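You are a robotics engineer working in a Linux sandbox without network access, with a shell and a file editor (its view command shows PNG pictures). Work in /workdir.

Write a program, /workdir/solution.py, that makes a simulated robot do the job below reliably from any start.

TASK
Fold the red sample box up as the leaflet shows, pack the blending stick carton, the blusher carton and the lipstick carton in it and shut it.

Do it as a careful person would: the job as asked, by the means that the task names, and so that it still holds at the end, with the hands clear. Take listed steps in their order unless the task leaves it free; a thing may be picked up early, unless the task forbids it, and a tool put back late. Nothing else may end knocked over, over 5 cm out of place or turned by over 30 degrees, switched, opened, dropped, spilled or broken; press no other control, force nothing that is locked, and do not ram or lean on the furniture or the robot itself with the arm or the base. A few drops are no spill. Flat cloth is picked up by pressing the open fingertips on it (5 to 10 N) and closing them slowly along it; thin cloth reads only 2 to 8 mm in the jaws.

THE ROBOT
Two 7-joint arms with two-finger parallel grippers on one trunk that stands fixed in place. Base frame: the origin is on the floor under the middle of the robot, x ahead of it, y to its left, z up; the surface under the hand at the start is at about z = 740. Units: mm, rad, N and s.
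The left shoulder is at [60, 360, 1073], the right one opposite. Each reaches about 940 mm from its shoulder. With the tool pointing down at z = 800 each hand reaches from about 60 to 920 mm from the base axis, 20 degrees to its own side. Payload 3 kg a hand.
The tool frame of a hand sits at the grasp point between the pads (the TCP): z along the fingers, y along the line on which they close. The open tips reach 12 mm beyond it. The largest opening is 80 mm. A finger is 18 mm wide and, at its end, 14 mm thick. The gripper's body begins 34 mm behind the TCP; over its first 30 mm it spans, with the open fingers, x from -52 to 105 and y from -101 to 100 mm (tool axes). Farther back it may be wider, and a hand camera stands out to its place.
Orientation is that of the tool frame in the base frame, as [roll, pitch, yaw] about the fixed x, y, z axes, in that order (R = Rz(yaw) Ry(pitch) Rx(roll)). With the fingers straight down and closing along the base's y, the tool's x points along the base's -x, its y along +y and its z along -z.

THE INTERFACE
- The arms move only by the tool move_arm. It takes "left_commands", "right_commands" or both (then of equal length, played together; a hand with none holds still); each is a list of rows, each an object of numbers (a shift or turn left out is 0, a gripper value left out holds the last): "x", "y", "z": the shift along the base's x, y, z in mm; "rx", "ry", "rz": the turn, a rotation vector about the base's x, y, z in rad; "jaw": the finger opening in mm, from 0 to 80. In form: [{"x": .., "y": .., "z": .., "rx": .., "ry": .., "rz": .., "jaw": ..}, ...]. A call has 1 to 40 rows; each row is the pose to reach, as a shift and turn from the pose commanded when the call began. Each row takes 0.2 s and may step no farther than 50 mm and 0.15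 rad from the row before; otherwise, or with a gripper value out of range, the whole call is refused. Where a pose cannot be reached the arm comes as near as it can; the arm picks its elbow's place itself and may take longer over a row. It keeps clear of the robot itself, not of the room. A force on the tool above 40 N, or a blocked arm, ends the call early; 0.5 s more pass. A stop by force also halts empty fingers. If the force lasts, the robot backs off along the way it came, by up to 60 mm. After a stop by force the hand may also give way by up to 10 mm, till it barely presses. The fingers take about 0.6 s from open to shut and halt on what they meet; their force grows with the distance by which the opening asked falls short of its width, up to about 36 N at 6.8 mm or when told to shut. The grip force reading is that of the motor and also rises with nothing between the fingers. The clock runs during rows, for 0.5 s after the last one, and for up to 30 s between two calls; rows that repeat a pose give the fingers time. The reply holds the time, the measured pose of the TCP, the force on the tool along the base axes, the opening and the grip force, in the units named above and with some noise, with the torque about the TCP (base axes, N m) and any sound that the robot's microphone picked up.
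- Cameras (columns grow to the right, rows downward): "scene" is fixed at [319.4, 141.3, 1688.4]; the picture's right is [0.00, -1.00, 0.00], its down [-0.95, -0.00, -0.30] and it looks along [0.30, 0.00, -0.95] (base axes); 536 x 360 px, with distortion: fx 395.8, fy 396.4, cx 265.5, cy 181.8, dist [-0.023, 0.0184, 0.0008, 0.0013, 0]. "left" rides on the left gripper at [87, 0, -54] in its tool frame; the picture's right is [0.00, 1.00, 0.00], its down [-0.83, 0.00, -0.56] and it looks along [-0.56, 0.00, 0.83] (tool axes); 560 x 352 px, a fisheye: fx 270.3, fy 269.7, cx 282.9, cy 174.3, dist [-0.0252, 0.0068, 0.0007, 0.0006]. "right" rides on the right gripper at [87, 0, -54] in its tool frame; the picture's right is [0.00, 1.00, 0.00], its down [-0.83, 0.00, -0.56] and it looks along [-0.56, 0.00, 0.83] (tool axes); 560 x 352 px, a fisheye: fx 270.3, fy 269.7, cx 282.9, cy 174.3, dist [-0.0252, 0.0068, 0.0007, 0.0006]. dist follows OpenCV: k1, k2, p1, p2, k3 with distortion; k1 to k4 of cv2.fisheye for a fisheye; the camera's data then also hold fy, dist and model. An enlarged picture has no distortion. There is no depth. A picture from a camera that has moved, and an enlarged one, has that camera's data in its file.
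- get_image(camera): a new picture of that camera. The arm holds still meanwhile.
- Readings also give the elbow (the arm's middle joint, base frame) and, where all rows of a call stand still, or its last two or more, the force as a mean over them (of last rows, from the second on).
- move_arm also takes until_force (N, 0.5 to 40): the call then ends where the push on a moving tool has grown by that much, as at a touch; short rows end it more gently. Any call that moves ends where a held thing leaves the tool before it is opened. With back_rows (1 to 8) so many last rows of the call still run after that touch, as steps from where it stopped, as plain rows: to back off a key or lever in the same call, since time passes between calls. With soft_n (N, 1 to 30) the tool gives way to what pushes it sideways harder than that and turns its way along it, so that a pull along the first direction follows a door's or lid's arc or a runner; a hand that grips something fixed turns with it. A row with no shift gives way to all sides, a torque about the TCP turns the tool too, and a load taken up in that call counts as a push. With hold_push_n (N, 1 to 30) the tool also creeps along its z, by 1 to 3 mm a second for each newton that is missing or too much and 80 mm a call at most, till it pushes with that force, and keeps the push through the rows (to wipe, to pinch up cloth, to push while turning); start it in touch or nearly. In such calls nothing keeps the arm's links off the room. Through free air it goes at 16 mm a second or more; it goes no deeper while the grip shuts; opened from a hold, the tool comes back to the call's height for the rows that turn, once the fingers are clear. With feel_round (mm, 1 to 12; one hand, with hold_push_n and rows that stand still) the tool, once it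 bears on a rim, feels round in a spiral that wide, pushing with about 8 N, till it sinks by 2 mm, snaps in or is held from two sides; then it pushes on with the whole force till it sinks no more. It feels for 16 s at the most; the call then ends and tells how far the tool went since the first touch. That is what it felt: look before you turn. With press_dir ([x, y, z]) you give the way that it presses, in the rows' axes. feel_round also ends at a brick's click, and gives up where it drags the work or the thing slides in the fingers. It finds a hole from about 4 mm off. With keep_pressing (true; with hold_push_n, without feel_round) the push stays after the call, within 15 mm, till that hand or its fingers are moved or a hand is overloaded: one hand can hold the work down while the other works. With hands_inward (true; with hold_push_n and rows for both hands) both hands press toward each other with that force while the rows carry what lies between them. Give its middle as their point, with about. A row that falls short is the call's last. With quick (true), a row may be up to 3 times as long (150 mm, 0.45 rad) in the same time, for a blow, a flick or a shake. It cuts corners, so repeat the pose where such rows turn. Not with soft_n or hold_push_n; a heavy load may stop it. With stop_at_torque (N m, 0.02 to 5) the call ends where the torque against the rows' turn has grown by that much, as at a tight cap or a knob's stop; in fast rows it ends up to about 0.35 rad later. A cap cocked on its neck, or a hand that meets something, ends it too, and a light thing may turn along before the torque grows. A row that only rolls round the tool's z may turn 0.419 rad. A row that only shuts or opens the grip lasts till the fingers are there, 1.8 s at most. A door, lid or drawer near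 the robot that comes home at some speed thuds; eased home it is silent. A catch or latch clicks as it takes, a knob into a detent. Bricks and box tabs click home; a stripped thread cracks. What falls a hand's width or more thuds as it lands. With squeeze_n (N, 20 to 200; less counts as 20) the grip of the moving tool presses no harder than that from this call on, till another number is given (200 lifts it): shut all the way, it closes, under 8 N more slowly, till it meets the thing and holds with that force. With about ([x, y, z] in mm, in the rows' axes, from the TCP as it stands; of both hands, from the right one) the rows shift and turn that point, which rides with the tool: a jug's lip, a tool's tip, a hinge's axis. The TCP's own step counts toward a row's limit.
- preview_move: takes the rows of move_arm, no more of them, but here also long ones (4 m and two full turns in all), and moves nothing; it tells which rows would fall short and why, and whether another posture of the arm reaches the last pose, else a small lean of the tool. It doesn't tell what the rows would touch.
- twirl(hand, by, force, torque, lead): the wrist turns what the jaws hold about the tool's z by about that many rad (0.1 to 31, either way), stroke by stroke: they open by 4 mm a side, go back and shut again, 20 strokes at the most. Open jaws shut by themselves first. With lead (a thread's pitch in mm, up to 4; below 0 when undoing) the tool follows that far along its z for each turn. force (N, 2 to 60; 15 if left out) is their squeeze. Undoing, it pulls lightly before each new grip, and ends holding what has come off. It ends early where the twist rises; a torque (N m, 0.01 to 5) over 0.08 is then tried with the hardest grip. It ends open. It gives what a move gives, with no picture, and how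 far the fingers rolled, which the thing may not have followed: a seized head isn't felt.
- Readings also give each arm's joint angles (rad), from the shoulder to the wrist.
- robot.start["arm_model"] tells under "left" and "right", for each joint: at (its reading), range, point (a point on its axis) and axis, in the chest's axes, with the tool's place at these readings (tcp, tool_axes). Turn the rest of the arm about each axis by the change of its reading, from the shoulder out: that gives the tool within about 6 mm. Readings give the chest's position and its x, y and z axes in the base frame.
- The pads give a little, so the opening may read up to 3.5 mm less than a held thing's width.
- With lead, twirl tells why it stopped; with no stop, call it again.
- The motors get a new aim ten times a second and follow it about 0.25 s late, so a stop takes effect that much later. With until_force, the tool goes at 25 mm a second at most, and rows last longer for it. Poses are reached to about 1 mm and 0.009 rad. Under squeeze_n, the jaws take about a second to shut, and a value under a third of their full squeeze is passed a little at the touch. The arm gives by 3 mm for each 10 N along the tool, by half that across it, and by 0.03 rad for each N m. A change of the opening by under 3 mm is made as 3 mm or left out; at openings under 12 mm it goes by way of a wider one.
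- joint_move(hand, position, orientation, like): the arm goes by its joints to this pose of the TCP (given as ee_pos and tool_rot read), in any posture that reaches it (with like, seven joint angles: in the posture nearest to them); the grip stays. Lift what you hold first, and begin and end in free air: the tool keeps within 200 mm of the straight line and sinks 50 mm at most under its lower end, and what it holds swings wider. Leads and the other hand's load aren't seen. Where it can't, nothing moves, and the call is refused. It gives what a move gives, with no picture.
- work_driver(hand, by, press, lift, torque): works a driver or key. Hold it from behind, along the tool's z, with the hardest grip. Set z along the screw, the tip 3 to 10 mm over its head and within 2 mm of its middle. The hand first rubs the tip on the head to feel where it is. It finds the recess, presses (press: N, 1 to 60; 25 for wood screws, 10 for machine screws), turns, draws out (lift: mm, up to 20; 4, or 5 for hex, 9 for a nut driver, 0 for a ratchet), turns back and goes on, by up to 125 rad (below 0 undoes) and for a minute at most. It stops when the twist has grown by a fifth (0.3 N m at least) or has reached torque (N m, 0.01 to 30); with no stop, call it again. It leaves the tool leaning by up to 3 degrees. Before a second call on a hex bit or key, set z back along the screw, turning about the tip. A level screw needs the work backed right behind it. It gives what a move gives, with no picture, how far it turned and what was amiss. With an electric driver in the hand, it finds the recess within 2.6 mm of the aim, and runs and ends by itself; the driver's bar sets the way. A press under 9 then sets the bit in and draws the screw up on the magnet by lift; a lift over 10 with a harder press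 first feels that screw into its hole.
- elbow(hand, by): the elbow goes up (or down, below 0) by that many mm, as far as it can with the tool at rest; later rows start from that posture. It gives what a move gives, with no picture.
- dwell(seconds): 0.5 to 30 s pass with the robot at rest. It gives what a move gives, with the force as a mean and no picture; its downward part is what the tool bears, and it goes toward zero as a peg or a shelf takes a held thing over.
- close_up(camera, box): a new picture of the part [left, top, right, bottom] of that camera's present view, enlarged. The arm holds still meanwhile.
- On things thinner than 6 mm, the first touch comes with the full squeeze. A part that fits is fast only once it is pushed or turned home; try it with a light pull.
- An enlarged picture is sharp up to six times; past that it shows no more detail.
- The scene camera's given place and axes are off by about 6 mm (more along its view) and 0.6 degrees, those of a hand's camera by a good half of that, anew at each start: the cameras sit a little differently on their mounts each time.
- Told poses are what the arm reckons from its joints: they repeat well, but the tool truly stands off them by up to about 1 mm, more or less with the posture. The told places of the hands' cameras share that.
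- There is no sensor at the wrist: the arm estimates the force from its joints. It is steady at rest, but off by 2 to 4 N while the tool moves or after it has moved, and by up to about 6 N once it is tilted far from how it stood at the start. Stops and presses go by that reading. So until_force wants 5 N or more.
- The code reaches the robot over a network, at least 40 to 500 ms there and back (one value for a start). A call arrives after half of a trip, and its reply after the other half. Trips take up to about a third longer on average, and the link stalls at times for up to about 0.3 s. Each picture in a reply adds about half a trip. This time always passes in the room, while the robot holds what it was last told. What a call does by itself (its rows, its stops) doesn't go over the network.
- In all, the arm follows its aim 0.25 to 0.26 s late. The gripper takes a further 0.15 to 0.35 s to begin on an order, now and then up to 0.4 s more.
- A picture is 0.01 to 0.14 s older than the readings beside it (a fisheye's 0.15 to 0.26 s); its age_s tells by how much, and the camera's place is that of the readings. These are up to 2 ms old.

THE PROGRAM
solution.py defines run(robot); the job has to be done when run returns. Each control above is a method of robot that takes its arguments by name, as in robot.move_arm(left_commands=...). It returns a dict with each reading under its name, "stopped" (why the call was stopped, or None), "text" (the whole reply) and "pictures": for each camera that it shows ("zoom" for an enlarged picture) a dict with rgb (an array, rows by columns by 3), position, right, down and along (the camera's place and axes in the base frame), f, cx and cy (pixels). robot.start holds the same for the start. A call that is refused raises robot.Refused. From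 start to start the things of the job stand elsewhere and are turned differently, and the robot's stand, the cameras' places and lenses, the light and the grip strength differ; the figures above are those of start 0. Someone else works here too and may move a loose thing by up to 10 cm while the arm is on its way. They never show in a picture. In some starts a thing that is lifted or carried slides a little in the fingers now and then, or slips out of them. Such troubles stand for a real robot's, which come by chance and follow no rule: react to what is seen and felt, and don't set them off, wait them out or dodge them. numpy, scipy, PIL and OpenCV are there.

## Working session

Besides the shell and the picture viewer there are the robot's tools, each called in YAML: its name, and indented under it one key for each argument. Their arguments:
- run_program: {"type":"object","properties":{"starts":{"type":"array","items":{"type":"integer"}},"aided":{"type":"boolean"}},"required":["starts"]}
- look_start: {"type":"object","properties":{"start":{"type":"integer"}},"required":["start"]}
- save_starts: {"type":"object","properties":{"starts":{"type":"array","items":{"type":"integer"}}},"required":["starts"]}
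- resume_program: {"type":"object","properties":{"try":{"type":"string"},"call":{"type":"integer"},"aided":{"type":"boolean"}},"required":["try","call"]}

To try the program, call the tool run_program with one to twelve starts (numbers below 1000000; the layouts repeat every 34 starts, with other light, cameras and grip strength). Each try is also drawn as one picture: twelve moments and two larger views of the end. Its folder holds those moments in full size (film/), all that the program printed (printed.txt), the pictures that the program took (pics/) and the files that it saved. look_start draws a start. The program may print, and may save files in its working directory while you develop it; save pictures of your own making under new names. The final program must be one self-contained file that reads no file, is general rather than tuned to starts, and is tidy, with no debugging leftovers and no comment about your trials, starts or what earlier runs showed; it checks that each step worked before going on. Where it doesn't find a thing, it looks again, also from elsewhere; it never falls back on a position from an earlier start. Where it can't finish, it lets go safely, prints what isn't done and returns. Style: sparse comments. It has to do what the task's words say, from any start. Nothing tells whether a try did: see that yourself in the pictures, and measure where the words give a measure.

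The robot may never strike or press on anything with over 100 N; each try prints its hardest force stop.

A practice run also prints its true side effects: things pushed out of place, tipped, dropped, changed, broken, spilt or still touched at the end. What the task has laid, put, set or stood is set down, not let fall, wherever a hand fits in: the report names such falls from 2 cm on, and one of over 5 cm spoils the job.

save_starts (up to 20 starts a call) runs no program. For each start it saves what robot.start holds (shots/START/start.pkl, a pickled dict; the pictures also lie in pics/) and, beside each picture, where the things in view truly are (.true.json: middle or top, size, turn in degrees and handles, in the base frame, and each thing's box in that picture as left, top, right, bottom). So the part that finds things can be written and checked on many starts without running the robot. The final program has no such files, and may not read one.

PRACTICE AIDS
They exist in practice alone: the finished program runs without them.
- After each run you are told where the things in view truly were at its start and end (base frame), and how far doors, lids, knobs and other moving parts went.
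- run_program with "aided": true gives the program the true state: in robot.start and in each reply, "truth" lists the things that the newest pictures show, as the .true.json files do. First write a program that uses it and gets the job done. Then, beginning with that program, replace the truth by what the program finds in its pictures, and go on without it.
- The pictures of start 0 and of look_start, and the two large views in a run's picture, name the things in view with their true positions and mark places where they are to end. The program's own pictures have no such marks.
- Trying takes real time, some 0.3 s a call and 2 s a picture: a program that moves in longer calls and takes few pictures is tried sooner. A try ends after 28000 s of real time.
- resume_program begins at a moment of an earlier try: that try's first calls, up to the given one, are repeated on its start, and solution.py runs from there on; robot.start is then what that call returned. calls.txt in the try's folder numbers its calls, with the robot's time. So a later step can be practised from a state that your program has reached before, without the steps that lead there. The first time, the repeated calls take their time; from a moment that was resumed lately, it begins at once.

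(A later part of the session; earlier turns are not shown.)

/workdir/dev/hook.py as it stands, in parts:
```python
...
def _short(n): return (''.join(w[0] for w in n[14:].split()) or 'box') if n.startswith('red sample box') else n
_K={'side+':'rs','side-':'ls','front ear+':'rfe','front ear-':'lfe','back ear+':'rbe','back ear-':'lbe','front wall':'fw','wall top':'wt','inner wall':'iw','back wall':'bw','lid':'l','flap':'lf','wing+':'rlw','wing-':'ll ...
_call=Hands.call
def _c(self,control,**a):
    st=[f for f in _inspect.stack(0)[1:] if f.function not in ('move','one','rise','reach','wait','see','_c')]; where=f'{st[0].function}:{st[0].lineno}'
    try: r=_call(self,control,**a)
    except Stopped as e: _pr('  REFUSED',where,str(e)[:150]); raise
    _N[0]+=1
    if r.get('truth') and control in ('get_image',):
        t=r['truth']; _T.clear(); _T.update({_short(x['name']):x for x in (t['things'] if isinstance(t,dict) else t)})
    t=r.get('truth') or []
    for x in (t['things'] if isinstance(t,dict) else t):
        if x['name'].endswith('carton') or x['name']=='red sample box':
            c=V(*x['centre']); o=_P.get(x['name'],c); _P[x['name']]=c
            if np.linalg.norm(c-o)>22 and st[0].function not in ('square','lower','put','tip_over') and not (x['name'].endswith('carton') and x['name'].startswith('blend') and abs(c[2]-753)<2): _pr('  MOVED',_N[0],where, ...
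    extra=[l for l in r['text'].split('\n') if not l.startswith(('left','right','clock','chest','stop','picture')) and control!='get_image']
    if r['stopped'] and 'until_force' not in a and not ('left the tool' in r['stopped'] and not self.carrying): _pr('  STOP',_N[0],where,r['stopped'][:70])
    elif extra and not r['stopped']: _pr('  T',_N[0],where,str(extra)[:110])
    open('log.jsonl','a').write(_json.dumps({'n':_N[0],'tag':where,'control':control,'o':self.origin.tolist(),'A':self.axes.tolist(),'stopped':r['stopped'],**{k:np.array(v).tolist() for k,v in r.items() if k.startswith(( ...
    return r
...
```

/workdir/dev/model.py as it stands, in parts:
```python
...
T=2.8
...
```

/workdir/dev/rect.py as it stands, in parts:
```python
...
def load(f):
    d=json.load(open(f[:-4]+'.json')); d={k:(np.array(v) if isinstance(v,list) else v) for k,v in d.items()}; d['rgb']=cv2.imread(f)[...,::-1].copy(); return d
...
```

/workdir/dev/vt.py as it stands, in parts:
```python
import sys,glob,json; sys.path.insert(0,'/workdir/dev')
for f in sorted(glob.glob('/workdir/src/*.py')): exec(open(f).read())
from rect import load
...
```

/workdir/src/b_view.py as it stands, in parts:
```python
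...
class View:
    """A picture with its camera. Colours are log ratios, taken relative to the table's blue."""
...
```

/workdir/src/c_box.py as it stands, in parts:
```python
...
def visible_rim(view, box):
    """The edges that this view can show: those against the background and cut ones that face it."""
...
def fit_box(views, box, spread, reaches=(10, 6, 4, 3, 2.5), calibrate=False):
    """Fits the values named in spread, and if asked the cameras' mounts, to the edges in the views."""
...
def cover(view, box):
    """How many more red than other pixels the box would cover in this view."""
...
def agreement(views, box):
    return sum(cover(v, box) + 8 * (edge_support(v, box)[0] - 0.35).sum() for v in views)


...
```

```bash
cd /workdir
sed -n '768p;876,877p;1097p;838p' solution.py; for r in "054_start36 224 228" "054_start42 238 242"; do echo $r; dev/lg.py $r r,l box,fw | sed 's/ w0\.[0-9]//g; s/ w-0\.[0-9]//g; s/ g[0-9]*//g'| cut -c1-150; done;  for r in "054_start38 446 450" "054_start43 674 677" "054_start43 689 692" "054_start44 428 440"; do echo $r; dev/lg.py $r r,l box,l,lf | sed 's/ w0\.[0-9]//g; s/ w-0\.[0-9]//g; s/ g[0-9]*//g'| cut -c1-150; done; grep flap runs/054_start44/hook.txt
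```

```text
    hands.one('right', at(-152, 11), step=15)
    hands.reach('right', shut((0, -50, 80), R))
    hands.one('left', at(245, 9), step=15)
    hands.one('left', at(232, 9), at(225, 14), at(213, 20), step=2.5)
                hands.move(*zip(*[poses(t, 1) for t in np.linspace(0, 1, 7)[1:]]), step=6)
054_start36 224 228
224 657 t365 r(-0.3,-173.6,53.7) F(2,-2,-2) l(-0.4,49.3,67.8) F(-0,-1,-0) box(-0,0,1,1) fw=19.8
225 658 t366 r(-0.3,-173.6,53.7) F(1,-1,-2) l(-0.2,49.2,21.4) F(1,-1,1) box(-0,0,1,1) fw=19.8
226 659 t368 r(-0.5,-173.5,53.9) F(1,-1,-2) l(0.0,49.1,17.4) F(-3,2,16) box(-0,0,1,1) fw=19.8
227 768 t369 r(0.2,-165.9,15.1) F(2,-2,-1) w10.0 l(0.0,49.0,17.8) F(-0,-1,1) box(-0,0,1,1) fw=19.7 STOP
228 1071 t371 r(0.1,-163.7,15.2) F(1,-3,-1) w24.0 l(0.0,49.0,17.8) F(0,-1,1) box(-0,0,1,1) fw=19.7
054_start42 238 242
238 657 t388 r(-0.4,-172.0,54.5) F(0,-1,1) l(-0.3,49.2,68.8) F(1,1,0) box(1,-0,1,0) fw=19.9
239 658 t390 r(-0.4,-172.0,54.6) F(0,1,1) l(-0.1,48.7,22.1) F(1,0,1) box(1,-0,1,0) fw=19.9
240 659 t391 r(-0.5,-171.9,54.7) F(0,1,1) l(0.1,48.6,17.5) F(-2,2,16) box(1,-0,1,0) fw=19.9
241 768 t393 r(-0.7,-164.0,15.1) F(1,-0,1) l(0.1,48.6,17.8) F(1,0,2) box(1,-0,1,0) fw=19.8 STOP
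242 1072 t395 r(-1.0,-174.0,75.2) F(1,1,1) l(0.3,58.5,76.8) F(0,1,0) box(1,-0,1,0) fw=19.8
054_start38 446 450
446 657 t797 r(-19.5,135.2,68.2) F(-1,1,2) l(35.0,261.3,45.5) F(-2,1,0) box(-0,-1,1,0) l=0.2 lf=25.4
447 658 t798 r(-19.2,135.9,21.3) F(-1,0,2) l(35.1,261.4,45.5) F(-1,1,0) box(-0,-1,1,0) l=0.2 lf=25.4
448 659 t800 r(-19.4,135.3,17.7) F(-3,-3,18) l(34.8,261.3,45.7) F(-1,1,0) box(-0,-1,2,0) l=0.1 lf=25.4
449 876 t801 r(-19.4,135.1,18.0) F(-1,0,3) l(34.6,256.1,14.9) F(-1,-1,1) w1.7 box(-0,-1,2,0) l=0.1 lf=25.4 STOP
450 1071 t802 r(-19.4,135.2,18.0) F(-0,0,2) l(34.5,256.0,14.8) F(-1,-1,0) w15.9 box(-0,-1,2,0) l=0.0 lf=25.4
054_start43 674 677
674 658 t1116 r(-20.0,134.3,21.2) F(0,-1,2) l(35.0,261.4,45.6) F(-1,1,1) box(-0,0,1,-2) l=0.1 lf=25.4
675 659 t1118 r(-19.7,134.7,17.4) F(-3,-4,19) l(34.8,261.4,45.7) F(-1,1,1) box(-0,0,2,-2) l=0.1 lf=25.4
676 876 t1120 r(-19.7,135.1,17.8) F(0,-1,3) l(34.2,257.0,14.7) F(1,0,-0) w9.1 box(-0,0,2,-2) l=0.0 lf=25.4 STOP
677 1071 t1121 r(-19.7,134.9,17.7) F(0,-1,3) l(34.6,256.7,14.7) F(1,1,-0) w23.0 box(-0,0,2,-2) l=0.0 lf=25.4
054_start43 689 692
689 659 t1137 r(-19.9,134.8,17.4) F(-1,-4,19) l(34.8,261.5,45.8) F(1,-1,-1) box(-0,-0,2,-2) l=0.1 lf=25.3
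690 876 t1139 r(-19.9,134.8,17.4) F(-1,-4,19) l(34.7,256.0,14.7) F(0,-1,1) box(-0,-0,2,-2) l=0.1 lf=25.3
691 877 t1140 r(-19.8,134.5,17.7) F(1,-2,2) l(35.1,247.5,15.0) F(1,1,0) w2.7 box(-0,-0,2,-2) l=0.1 lf=25.3 STOP
692 1071 t1141 r(-19.8,134.6,17.8) F(2,-2,2) l(35.0,247.3,15.0) F(1,0,1) w16.9 box(-0,-0,2,-2) l=0.1 lf=25.3
054_start44 428 440
428 658 t730 r(-19.7,135.7,21.1) F(0,1,-1) l(35.3,261.8,45.6) F(-1,0,-2) box(0,-2,2,-1) l=0.1 lf=25.7
429 659 t731 r(-19.6,135.4,17.5) F(-3,-3,15) l(35.0,261.6,45.7) F(-1,0,-2) box(0,-2,2,-1) l=0.1 lf=25.7
430 876 t732 r(-19.6,135.4,17.5) F(-3,-3,15) l(34.8,256.9,15.0) F(0,1,0) box(0,-2,2,-1) l=0.1 lf=25.7
431 877 t736 r(-19.4,135.2,17.5) F(-3,-4,15) l(35.7,227.1,25.9) F(0,7,-1) box(-1,-2,2,-1) l=0.1 lf=59.3
432 878 t738 r(-19.3,135.0,17.5) F(-3,-4,15) l(35.5,212.3,29.7) F(-1,5,-3) box(-1,-3,2,-1) l=0.1 lf=95.6
433 879 t746 r(-19.2,135.0,17.5) F(-3,-4,15) l(35.6,211.8,30.2) F(-1,5,-2) box(-1,-3,2,-1) l=0.1 lf=96.6
434 880 t748 r(-19.2,135.0,17.5) F(-3,-4,14) l(35.1,266.8,65.7) F(-2,0,-1) box(-1,-3,2,-1) l=0.1 lf=55.8
435 881 t751 r(0.2,55.5,133.4) F(-0,-0,-0) l(34.7,266.3,65.3) F(-1,0,-2) box(-1,-3,2,-1) l=0.1 lf=55.8
436 1041 t752 r(0.5,55.6,189.4) F(1,-1,-2) l(35.0,266.6,190.1) F(-1,1,-2) box(-1,-3,2,-1) l=0.1 lf=55.8
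437 1052 t754 r(0.4,-94.4,200.2) F(-1,1,-1) w79.4 l(0.5,186.1,215.1) F(-1,-0,-1) w80.0 box(-1,-3,2,-1) l=0.1 lf=55.8
438 1053 t755 r(-0.4,-93.5,200.4) F(-2,1,-1) w79.4 l(0.4,185.9,215.1) F(-1,-0,-2) w80.0 box(-1,-3,2,-1) l=0.1 lf=55.8
423 start_flap q0.99 (1,-1,-361) lf=33/26
440 flap_in q0.99 (0,-2,-362) lf=62/56
```

```bash
cd /workdir && python3 - <<'EOF'
import json,glob
for f in sorted(glob.glob('runs/054*/log.jsonl')):
    R=[json.loads(l) for l in open(f)]
    for i,r in enumerate(R):
        if r['stopped'] and 'passed its limit' in r['stopped']:
            h='right' if 'right hand' in r['stopped'] else 'left'
            print(f[9:16],r['n'],r['tag'],h,'w',R[i-1].get(h+'_gripper_width'),r[h+'_gripper_width'],'g',R[i-1].get(h+'_grasp_force'),'z',round(r[h+'_ee_pos'][2]-740,1),r['stopped'][-110:] if r['n'] in(445,227) else '')
EOF
dev/lg.py 054_start44 459 466 l box,bw,l,lf | cut -c1-120; dev/lg.py 054_start38 494 502 l box,bw,l,lf | cut -c1-120;  grep back_wall runs/054_start{44,38,35}/hook.txt
```

```text
start36 227 front_wall_up:768 right w 0.0 10.0 g 24.6 z 15.1 ol passed its limit at 40 N (the readings are from after the stop); the commanded pose is now the measured one
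start38 449 flap_in:876 left w 0.0 1.7 g 32.1 z 14.9 
start40 514 flap_in:876 left w 0.0 0.0 g 24.5 z 14.3 
start41 77 square:1097 right w 0.0 9.9 g 27.8 z 16.7 
start42 241 front_wall_up:768 right w 0.0 0.0 g 1.9 z 15.1 
start43 445 press_front_wall:838 right w 0.0 0.0 g 16.4 z 61.1 ol passed its limit at 40 N (the readings are from after the stop); the commanded pose is now the measured one
start43 676 flap_in:876 left w 0.0 9.1 g 16.9 z 14.7 
start43 691 flap_in:877 left w 0.0 2.7 g 15.2 z 15.0 
start59 78 square:1097 left w 0.0 10.1 g 30.8 z 16.5 
459 901 t790 l(-0.5,241.5,86.6) F(-0,1,-0) w0.0 g19 box(0,-1,1,-2) bw=15.4 lf=55.7
460 901 t791 l(-0.1,240.7,86.8) F(-0,1,-2) w0.0 g19 box(0,-1,1,-2) bw=15.4 lf=55.7
461 902 t792 l(0.1,226.0,35.9) F(-0,1,0) w0.0 g18 box(0,-1,1,-3) bw=15.4 l=0.3 lf=55.7
462 903 t799 l(-0.4,61.3,135.9) F(-2,1,-1) w0.0 g18 box(1,-2,1,-3) bw=74.8 l=27.8 lf=21.6
463 904 t801 l(-0.4,61.4,135.9) F(-2,1,-1) w0.0 g18 box(1,-2,1,-3) bw=75.2 l=27.2 lf=21.6
464 906 t805 l(-0.3,215.7,76.1) F(-1,0,-1) w0.0 g19 box(1,-2,1,-3) bw=32.6 l=11.2 lf=23.6
465 907 t807 l(0.0,215.6,75.8) F(-1,1,-1) w0.0 g19 box(1,-2,1,-3) bw=32.6 l=11.2 lf=23.6
466 1041 t808 l(0.2,216.9,190.2) F(0,0,-0) w0.0 g18 box(1,-2,1,-3) l=11.2 lf=23.6
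494 902 t882 l(-0.2,228.3,28.1) F(1,0,2) w0.0 g34 box(0,-0,1,-1) bw=16.6 l=0.4 lf=63.8
495 903 t889 l(-0.6,61.1,136.1) F(-1,3,2) w0.0 g34 box(0,-0,1,-1) bw=87.9 l=9.7 lf=63.5
496 904 t890 l(-0.6,61.1,136.3) F(-1,2,2) w0.0 g34 box(0,-0,1,-1) bw=88.3 l=9.1 lf=63.5
497 906 t895 l(-0.4,215.6,76.0) F(-0,-1,1) w0.0 g34 box(0,-0,1,-1) bw=42.0 l=0.9 lf=63.5
498 907 t897 l(0.0,215.7,75.6) F(-0,-1,1) w0.0 g34 box(0,-0,1,-1) bw=41.8 l=0.9 lf=63.5
499 1041 t898 l(-0.9,215.6,190.4) F(-0,-1,1) w0.0 g34 box(0,-0,1,-1) l=0.9 lf=63.5
500 1052 t900 l(-0.2,184.7,215.2) F(0,0,2) w80.0 box(0,-0,1,-1) l=0.9 lf=63.5
501 1053 t901 l(0.0,185.0,215.1) F(0,0,2) w80.0 box(0,-0,1,-1) l=0.9 lf=63.5
runs/054_start44/hook.txt:454 start_back_wall q0.94 (-1,-4,-363) bw=21 lf=62/56
runs/054_start44/hook.txt:470 back_wall_up q0.97 (0,-4,-363) ERR-0.5,2.1,-0.1 t0 bw=42 l=0/11 lf=62/24
runs/054_start38/hook.txt:487 start_back_wall q0.95 (1,-3,-1) bw=18
runs/054_start38/hook.txt:503 back_wall_up q0.96 (2,-2,-1) bw=43
runs/054_start35/hook.txt:437 start_back_wall q0.96 (5,-2,358) bw=4
runs/054_start35/hook.txt:464 start_back_wall q0.96 (1,-2,359) bw=20
runs/054_start35/hook.txt:480 back_wall_up q0.97 (1,-2,359) bw=43
```

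```bash
cd /workdir && grep -n -i -B1 -A12 "hull\|palm" dev/model.py | head -50; python3 - <<'EOF'
import json,glob,numpy as np
for f in sorted(glob.glob('runs/054*/log.jsonl')):
    R=[json.loads(l) for l in open(f)]; out=[]; last=None
    for r in R:
        if 'right_joint angles' not in r: continue
        if r['control']=='joint_move':
            d=max(np.abs(np.array(r[h+'_joint angles'])-last[h+'_joint angles']).max() for h in('left','right'))
            if d>0.9: out.append(f"{r['n']}:{r['tag'].split(':')[0][:9]}:{d:.1f}")
        last=r
    print(f[9:16],' '.join(out))
EOF
```

```text
1-import numpy as np, cv2, itertools
2:from scipy.spatial import ConvexHull, cKDTree
3-from scipy.spatial.transform import Rotation as Rot
4-def Rz(a): return Rot.from_euler('z',a,degrees=True).as_matrix()
5-def Ry(a): return Rot.from_euler('y',a,degrees=True).as_matrix()
6-def Rx(a): return Rot.from_euler('x',a,degrees=True).as_matrix()
7-DOWN=np.diag([-1.,1,-1])
8-def V(*a): return np.array(a,float)
9-def cyl(r,z0,z1,c=(0,0)): return np.array([(c[0]+r*np.cos(a),c[1]+r*np.sin(a),z) for a in np.arange(12)*np.pi/6 for z in (z0,z1)])
10-def hand_parts(w):
11-    P={}
12-    for s,n in ((1,'f+'),(-1,'f-')):
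13-        pts=[(x,y,z) for x in (-9,9) for y,z in ((0,9),(14.5,9),(0,-6))]+[(x,y,12) for x in (-6,6) for y in (0,13.5)]
14-        P[n+'tip']=np.array([(x,s*(y+w/2),z) for x,y,z in pts])
--
54-def dist(A,B,it=60):
55:    """GJK-like distance of two convex hulls (0 when they meet)"""
56-    from scipy.optimize import nnls
57-    D=(A[:,None]-B[None]).reshape(-1,3)
58-    k=1e3
59-    w,_=nnls(np.vstack([D.T,k*np.ones(len(D))]),V(0,0,0,k),maxiter=2000)
60-    return float(np.linalg.norm(w@D/w.sum()))
61-def clear(H,G,lim=25):
62-    o=[]
63-    for a,A in H.items():
64-        for b,B in G.items():
65-            if np.linalg.norm(np.maximum(0,np.maximum(A.min(0)-B.max(0),B.min(0)-A.max(0))))>lim: continue
66-            d=dist(A,B)
67-            if d<lim: o.append((round(d,1),a,b))
--
75-            for P in parts.values():
76:                Q=(P-V(*c))@M.T; h=ConvexHull(Q)
77-                for s,e in zip(h.simplices,h.equations):
78-                    if e[2]>0: faces.append((Q[s],e,col))
79-        zb=np.full((size,size),-1e9); Y,X=np.mgrid[:size,:size]; X=(X-size/2)/S; Y=(size/2-Y)/S
80-        for q,e,col in faces:
81-            if e[2]<1e-3: continue
82-            m=np.zeros((size,size),np.uint8); cv2.fillConvexPoly(m,np.round(np.c_[q[:,0]*S+size/2,size/2-q[:,1]*S]).astype(np.int32),1)
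83-            ii=np.nonzero(m); z=np.clip(-(e[3]+e[0]*X[ii]+e[1]*Y[ii])/e[2],q[:,2].min(),q[:,2].max()); k=z>zb[ii]; ii=(ii[0][k],ii[1][k]); zb[ii]=z[k]
84-            im[ii]=np.array(col)*(0.55+0.45*abs(e[:3]@V(.3,.5,.81)))
85-        ed=(np.abs(cv2.Laplacian(np.clip(zb,-500,500),cv2.CV_64F))>3); im[ed]=im[ed]//2
86-        ims.append(im)
87-    return np.hstack(ims)
88-RED,GREY,BLUE=(60,60,230),(200,200,200),(240,190,140)
start35 3:look_roun:2.3 5:look_roun:2.3 286:press_fro:1.7
start36 3:look_roun:2.4 5:look_roun:2.3
start37 3:look_roun:2.3 5:look_roun:2.7 357:press_fro:1.6
start38 3:look_roun:2.2 5:look_roun:2.3 322:press_fro:0.9
start40 3:look_roun:2.3 5:look_roun:2.4 366:press_fro:1.7
start41 4:look_roun:2.3 6:look_roun:2.3 325:press_fro:1.0
start42 4:look_roun:2.5 6:look_roun:2.3 316:press_fro:1.7 541:crease_li:1.1
start43 3:look_roun:2.4 5:look_roun:2.3 349:sweep_ear:1.0 414:roll_inne:1.8 453:press_fro:1.8
start44 4:look_roun:2.3 6:look_roun:2.2 303:press_fro:0.9
start59 4:look_roun:2.3 6:look_roun:2.3 318:press_fro:1.7
```

```bash
cd /workdir && sed -n 15,21p dev/model.py | cut -c1-200; for s in 36 37 40 43; do echo $s $(grep -E "side_up|wing_in" runs/054_start$s/hook.txt | awk '{print $1,$3,$5,";"}'); done; grep -h "crease_lid" runs/054_start{42,43}/hook.txt | cut -c1-90; python3 - <<'EOF'
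import json,glob,numpy as np
def sh(n): return (''.join(w[0] for w in n[14:].split()) or 'box') if n.startswith('red sample box') else n
for s in (36,40,43):
    R=[json.loads(l) for l in open(f'runs/054_start{s}/log.jsonl')]; line=''; free=None
    for r in R:
        fn,ln=r['tag'].split(':')
        if fn=='lift' and int(ln)<800:
            h='left' if abs(r['left_gripper_width']-60)<4 else 'right'
            t=r['truth']; t=t['things'] if isinstance(t,dict) else t; T={sh(x['name']):x for x in t}
            p=(np.array(r[h+'_ee_pos'])-r['o'])@np.array(r['A']); k={('left',1):'rs',('left',-1):'ls',('right',1):'rlw',('right',-1):'llw'}[h,int(np.sign(p[0]))]
            a=T.get(k,{}).get('now',-99)
            if free is None or int(ln)==first: 
                first=int(ln); free=r[h+'_gripper_width']; line+=f"\n {r['n']} {k}={a:.0f}:"
            else: line+=f" {a:.0f}/{r[h+'_gripper_width']-free:.1f}"
    print(s,line)
EOF
```

```text
        pts=[(x,y,z) for x in (-9,9) for y,z in ((7,9),(14.5,9))]+[(x,y,z) for x in (-10.5,10.5) for y,z in ((26.4,-24),(26.4,-36),(4,-24),(4,-36))]
        P[n]=np.array([(x,s*(y+w/2),z) for x,y,z in pts])
    P['body']=np.array([(sx*x,sy*y,z) for sx in (-1,1) for sy in (-1,1) for x,y,z in ((19,100,-34),(22,102,-45),(27,100,-92),(32,40,-100),(32,30,-126))])
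    Rc=np.array([[0,1,0],[-.83,0,-.56],[-.56,0,.83]]).T
    P['cam']=np.array([V(87,0,-54)+Rc@V(x,y,z) for x in (-14,14) for y in (-14,14) for z in (-24,2)])
    P['stalk']=np.array([(x,y,z+dz) for x,z in ((30,-92),(92,-68)) for y in (-5,5) for dz in (-5,5)])
    P['block']=np.array([(x,y,z) for x in (-53,-24) for y in (-17,17) for z in (-84,-46)])
36 119 q1.00 rs=10/11 ; 141 q0.99 rs=88/87 ; 171 q0.97 ls=89/86 ; 365 q0.97 rlw=4/5 ; 394 q0.97 rlw=99/96 ; 423 q0.97 llw=98/95 ;
37 150 q0.98 rs=86/86 ; 212 q0.99 ls=8 ; 242 q0.98 ls=90/87 ; 437 q0.98 rlw=96/94 ; 479 q0.98 llw=96/94 ;
40 163 q0.98 rs=12/11 ; 185 q0.91 rs=88/88 ; 227 q0.94 ls=11 ; 249 q0.95 ls=88/87 ; 425 q0.98 rlw=9/5 ; 446 q0.98 rlw=96/97 ; 488 q0.97 llw=97/95 ;
43 197 q0.99 rs=0 ; 261 q0.98 rs=87/86 ; 326 q0.98 ls=89/86 ; 542 q0.99 wt=78/84 ; 579 q0.98 wt=77/84 ; 621 q0.99 wt=76/84 ; 650 q0.99 wt=75/84 ;
550 crease_lid q0.98 (1,1,-2) ERR-0.2,2.2,0.2 t0 wt=73/82 bw=65 l=11/33
565 crease_lid q0.98 (2,3,-2) wt=73/82 bw=52 l=38/37
830 crease_lid q0.99 (-4,-3,-363) wt=69/84 bw=65 l=11/33
845 crease_lid q0.97 (-4,-1,-363) wt=69/85 bw=62 l=21/38
36 
 99 rs=0: -0/1.3 3/1.5 5/1.3 9/1.0 -0/0.0
 105 rs=-0: -0/1.0 2/1.0 11/1.3 23/1.5
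 127 rs=11: 12/1.3 14/1.3 24/1.0 35/1.0
 149 ls=0: 0/0.5 1/1.0 4/1.0 8/1.3 12/1.0 16/1.0 20/1.0
 157 ls=3: 3/0.7 5/1.3 14/1.3 24/1.3
 344 rlw=0: 0/1.5 3/1.5 6/1.2 9/1.2 13/1.2 0/0.0
 351 rlw=0: 0/1.2 1/1.2 10/1.2 21/1.5
 372 rlw=5: 5/1.2 8/1.2 11/1.2 15/1.2 19/1.0 25/1.0 28/1.0
 380 rlw=8: 11/1.2 13/1.5 20/1.0 31/1.0
 401 llw=1: 1/0.5 2/1.0 4/1.0 8/1.0 11/1.0 14/1.0 18/1.0
 409 llw=2: 2/0.8 3/1.0 9/1.2 17/1.5
40 
 142 rs=0: 0/1.6 3/1.9 6/1.6 9/1.2 14/1.2 0/0.0
 149 rs=0: 0/1.2 4/1.2 12/1.2 24/1.6
 171 rs=11: 13/1.6 17/1.6 25/1.2 36/0.8
 206 ls=0: -0/2.7 2/0.8 4/1.2 8/0.8 12/1.2 -0/0.0
 213 ls=-0: -0/0.4 2/0.8 9/1.2 18/1.6
 235 ls=8: 8/0.8 12/0.8 19/0.8 29/1.1
 403 rlw=0: 0/1.5 2/1.5 5/1.5 9/1.1 12/1.1 15/1.1 0/0.0
 411 rlw=0: 0/1.1 1/1.1 10/1.5 20/1.5
 432 rlw=5: 6/1.5 7/1.5 15/1.5 25/1.5
 466 llw=1: 0/0.0 2/1.1 4/0.7 8/1.1 12/1.1 14/1.1 18/1.1
 474 llw=3: 3/0.7 3/1.1 9/1.5 19/1.5
43 
 146 rs=0: 0/1.6 2/1.6 5/1.6 0/0.0
 151 rs=0: 0/1.2 3/1.4 -0/0.0
 155 rs=-0: 0/0.4 2/0.6 5/1.0 9/1.2 -0/0.0
 161 rs=-0: -0/1.0 3/1.2 -0/0.0
 165 rs=-0: 0/0.2 2/0.6 5/1.2 9/1.2 -0/0.0
 171 rs=-0: -0/1.0 2/1.2 10/1.2 -0/0.0
 176 rs=-0: 0/0.0 1/0.4 5/1.0 8/1.2 -0/0.0
 182 rs=-0: -0/1.0 3/1.2 10/1.6 -0/0.0
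 218 rs=0: 0/1.9 2/2.1 5/1.6 0/0.0
 223 rs=0: 0/1.2 3/1.4 12/1.8 -0/0.0
 228 rs=-0: 0/0.4 1/0.2 5/1.0 9/1.4 -0/0.0
 234 rs=-0: 0/1.0 3/1.0 11/1.4 2/0.0
 239 rs=2: 2/0.0 4/0.2 8/1.2 11/0.8 15/1.6 19/1.2 22/1.0
 247 rs=5: 5/0.6 7/0.8 16/1.6 25/1.2
 282 ls=0: 0/0.5 1/1.5 4/1.3 9/1.1 -0/0.0
 288 ls=-0: -0/0.5 3/1.3 10/1.1 -0/0.0
 293 ls=-0: -0/-0.2 2/0.5 5/1.1 8/1.1 12/1.1 -0/0.0
 300 ls=-0: -0/0.7 2/1.1 10/1.3 -0/0.0
 305 ls=-0: 0/-0.2 1/0.7 4/0.7 8/1.3 10/1.1 -0/0.0
 312 ls=-0: -0/0.3 3/1.1 10/1.3 19/1.9
 490 rlw=0: 0/1.9 3/1.8 5/1.4 9/1.2 12/1.4 0/0.0
 497 rlw=0: 1/0.8 3/1.0 10/1.2 0/0.0
 502 rlw=0: 0/0.6 2/1.0 6/1.0 1/0.0
 507 rlw=1: 1/1.0 3/1.0 10/1.2 0/0.0
 512 rlw=0: 0/0.4 2/1.0 5/1.0 1/0.0
 517 rlw=1: 1/1.0 4/1.0 10/1.2 0/0.0
 522 rlw=0: 0/0.4 2/1.0 5/1.2 1/0.0
 527 rlw=1: 1/0.6 3/1.0 10/1.2 0/0.0
 549 rlw=0: 0/1.6 3/1.9 5/1.4 9/1.4 0/0.0
 555 rlw=0: 0/1.0 2/1.2 9/1.6 0/0.0
 560 rlw=0: 0/0.2 2/0.2 4/1.2 1/0.0
 565 rlw=1: 1/0.8 3/1.0 9/1.9 21/1.8
 599 rlw=4: 4/1.8 7/1.8 9/1.4 12/1.2 16/1.0 20/1.2 24/1.2
 607 rlw=6: 6/0.6 8/1.2 16/1.2 26/1.2
 628 llw=1: 1/0.6 2/1.8 6/1.2 9/1.4 13/1.2 17/1.4 20/1.0
 636 llw=4: 4/1.0 6/1.2 14/1.2 23/1.6
```

```bash
cd /workdir
cat > dev/lk.py <<'EOF'
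import glob,json,pickle,os,re,time
exec(''.join(open(f).read() for f in sorted(glob.glob('/workdir/src/*.py'))))
from PIL import Image
K={'side+':'rs','side-':'ls','front ear+':'rfe','front ear-':'lfe','back ear+':'rbe','back ear-':'lbe','front wall':'fw','wall top':'wt','inner wall':'iw','back wall':'bw','lid':'l','flap':'lf','wing+':'rlw','wing-':'llw'}
def sh(n): return (''.join(w[0] for w in n[14:].split()) or 'box') if n.startswith('red sample box') else n
def pic(f):
    d=json.load(open(f[:-4]+'.json')); d={k:(np.array(v) if isinstance(v,list) else v) for k,v in d.items()}; d['rgb']=np.array(Image.open(f).convert('RGB')); return d
def states(run): return sorted(int(re.findall(r'state_(\d+)',f)[0]) for f in glob.glob(f'/workdir/runs/{run}/state_*.pkl'))
def state(run,n): return pickle.load(open(f'/workdir/runs/{run}/state_{n}.pkl','rb'))
def looks(run,n,k=2):
    R=[json.loads(l) for l in open(f'/workdir/runs/{run}/log.jsonl')]; G=[r['n'] for r in R if r['control']=='get_image']
    P=sorted((f for f in glob.glob(f'/workdir/runs/{run}/pics/*.png') if re.match(r'\d+_(left|right|scene)',os.path.basename(f))),key=lambda f:int(os.path.basename(f).split('_')[0]))[-len(G):]
    S=states(run); st=state(run,min([m for m in S if m>=n] or S[-1:])); i=G.index(n); T={}
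    for r in R:
        if r['n']<=n and r['truth']: t=r['truth']; T.update({sh(x['name']):x for x in (t['things'] if isinstance(t,dict) else t)})
    vs=[]
    for f in P[i-k+1:i+1]:
        c=f[:-4].split('_')[-1]; vs.append(View(c,pic(f),st['blue'][c],st['mount'][c])); vs[-1].file=f
    prev=[m for m in S if m<n]
    return vs,st,(state(run,prev[-1]) if prev else None),T
def true_box(b,T):
    b=dict(b); b.update({n:T[k]['now'] for n,k in K.items() if k in T}); b.update(x=T['box']['centre'][0],y=T['box']['centre'][1],yaw=T['box']['yaw']); return b
def draw(v,box,col=(0,255,0),im=None,S=2):
    if im is None: im=cv2.resize(v.rgb.astype(np.uint8)[...,::-1].copy(),None,fx=S,fy=S,interpolation=cv2.INTER_CUBIC)
    _,_,px,_,bare=visible_rim(v,box)
    for p,b in zip(px,bare): cv2.circle(im,tuple(np.int32((p+0.5)*S)),1,col if b else (255,255,0),-1)
    return im
EOF
python3 - <<'EOF'
exec(open('dev/lk.py').read())
ims=[]
for run,n in (('054_start42',550),('054_start44',470),('054_start44',454)):
    vs,st,pv,T=looks(run,n); b=st['box']; tb={**b,**{k:T[K[k]]['now'] for k in ('back wall','lid','flap')}}
    t=time.time(); a=agreement(vs,b); t=time.time()-t
    fb=fit_box(vs,tb,{'x':3,'y':3,'yaw':1,'back wall':2,'lid':2,'flap':2})
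    print(run,n,{k:(round(b[k]),round(tb[k]),round(fb[k])) for k in ('back wall','lid','flap')},round(a),round(agreement(vs,tb)),round(agreement(vs,fb)),[ (round(cover(v,b)),round(cover(v,fb))) for v in vs],f'{t*1000:.0f}ms')
    if n!=454: ims.append(np.hstack([draw(v,b)[100:560,280:840] for v in vs]))
cv2.imwrite('pics/m.png',np.vstack(ims))
EOF
```

```text
054_start42 550 {'back wall': (65, 50, 51), 'lid': (11, 33, 33), 'flap': (56, 57, 57)} 29631 29910 30061 [(14413, 14463), (13003, 13182)] 9ms
054_start44 470 {'back wall': (42, 33, 33), 'lid': (0, 11, 12), 'flap': (62, 24, 22)} 39516 39568 40732 [(23763, 23858), (12932, 13406)] 9ms
054_start44 454 {'back wall': (21, 15, 16), 'lid': (0, 0, 1), 'flap': (62, 56, 55)} 50636 50201 51023 [(23480, 23553), (24215, 24033)] 9ms
```

View /workdir/pics/m.png

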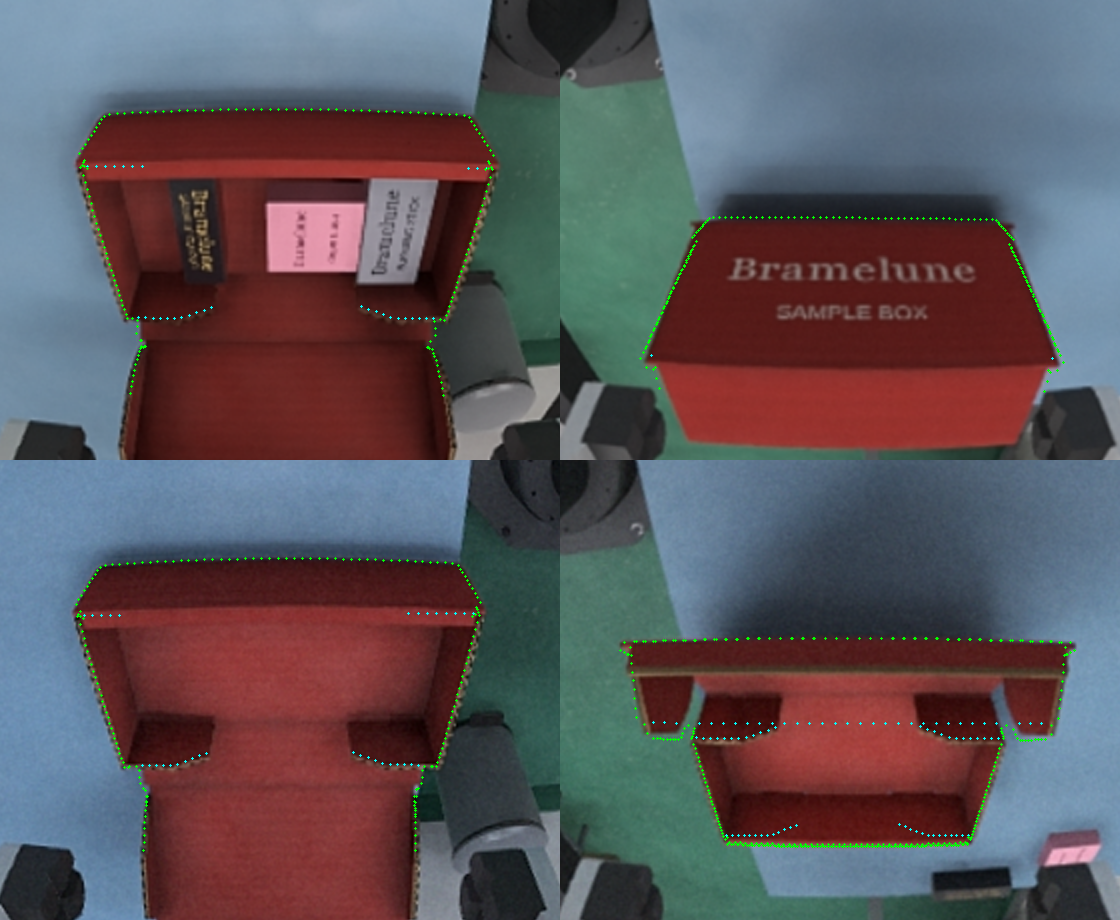

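```bash
cd /workdir; wc -l src/*.py; cat dev/build.sh
```

```text
   60 src/a_base.py
   71 src/b_view.py
  208 src/c_box.py
  180 src/d_table.py
  131 src/e_hands.py
  332 src/f_fold.py
  350 src/g_job.py
 1332 total
#!/bin/bash
# dev/build.sh [final]: builds solution.py from src/ (with the dev hook unless "final"); dev/extra.py is appended if it exists
cd /workdir; cat src/*.py > solution.py
if [ "$1" != final ]; then cat dev/hook.py >> solution.py; [ -f dev/extra.py ] && cat dev/extra.py >> solution.py; fi
python3 -m py_compile solution.py
```

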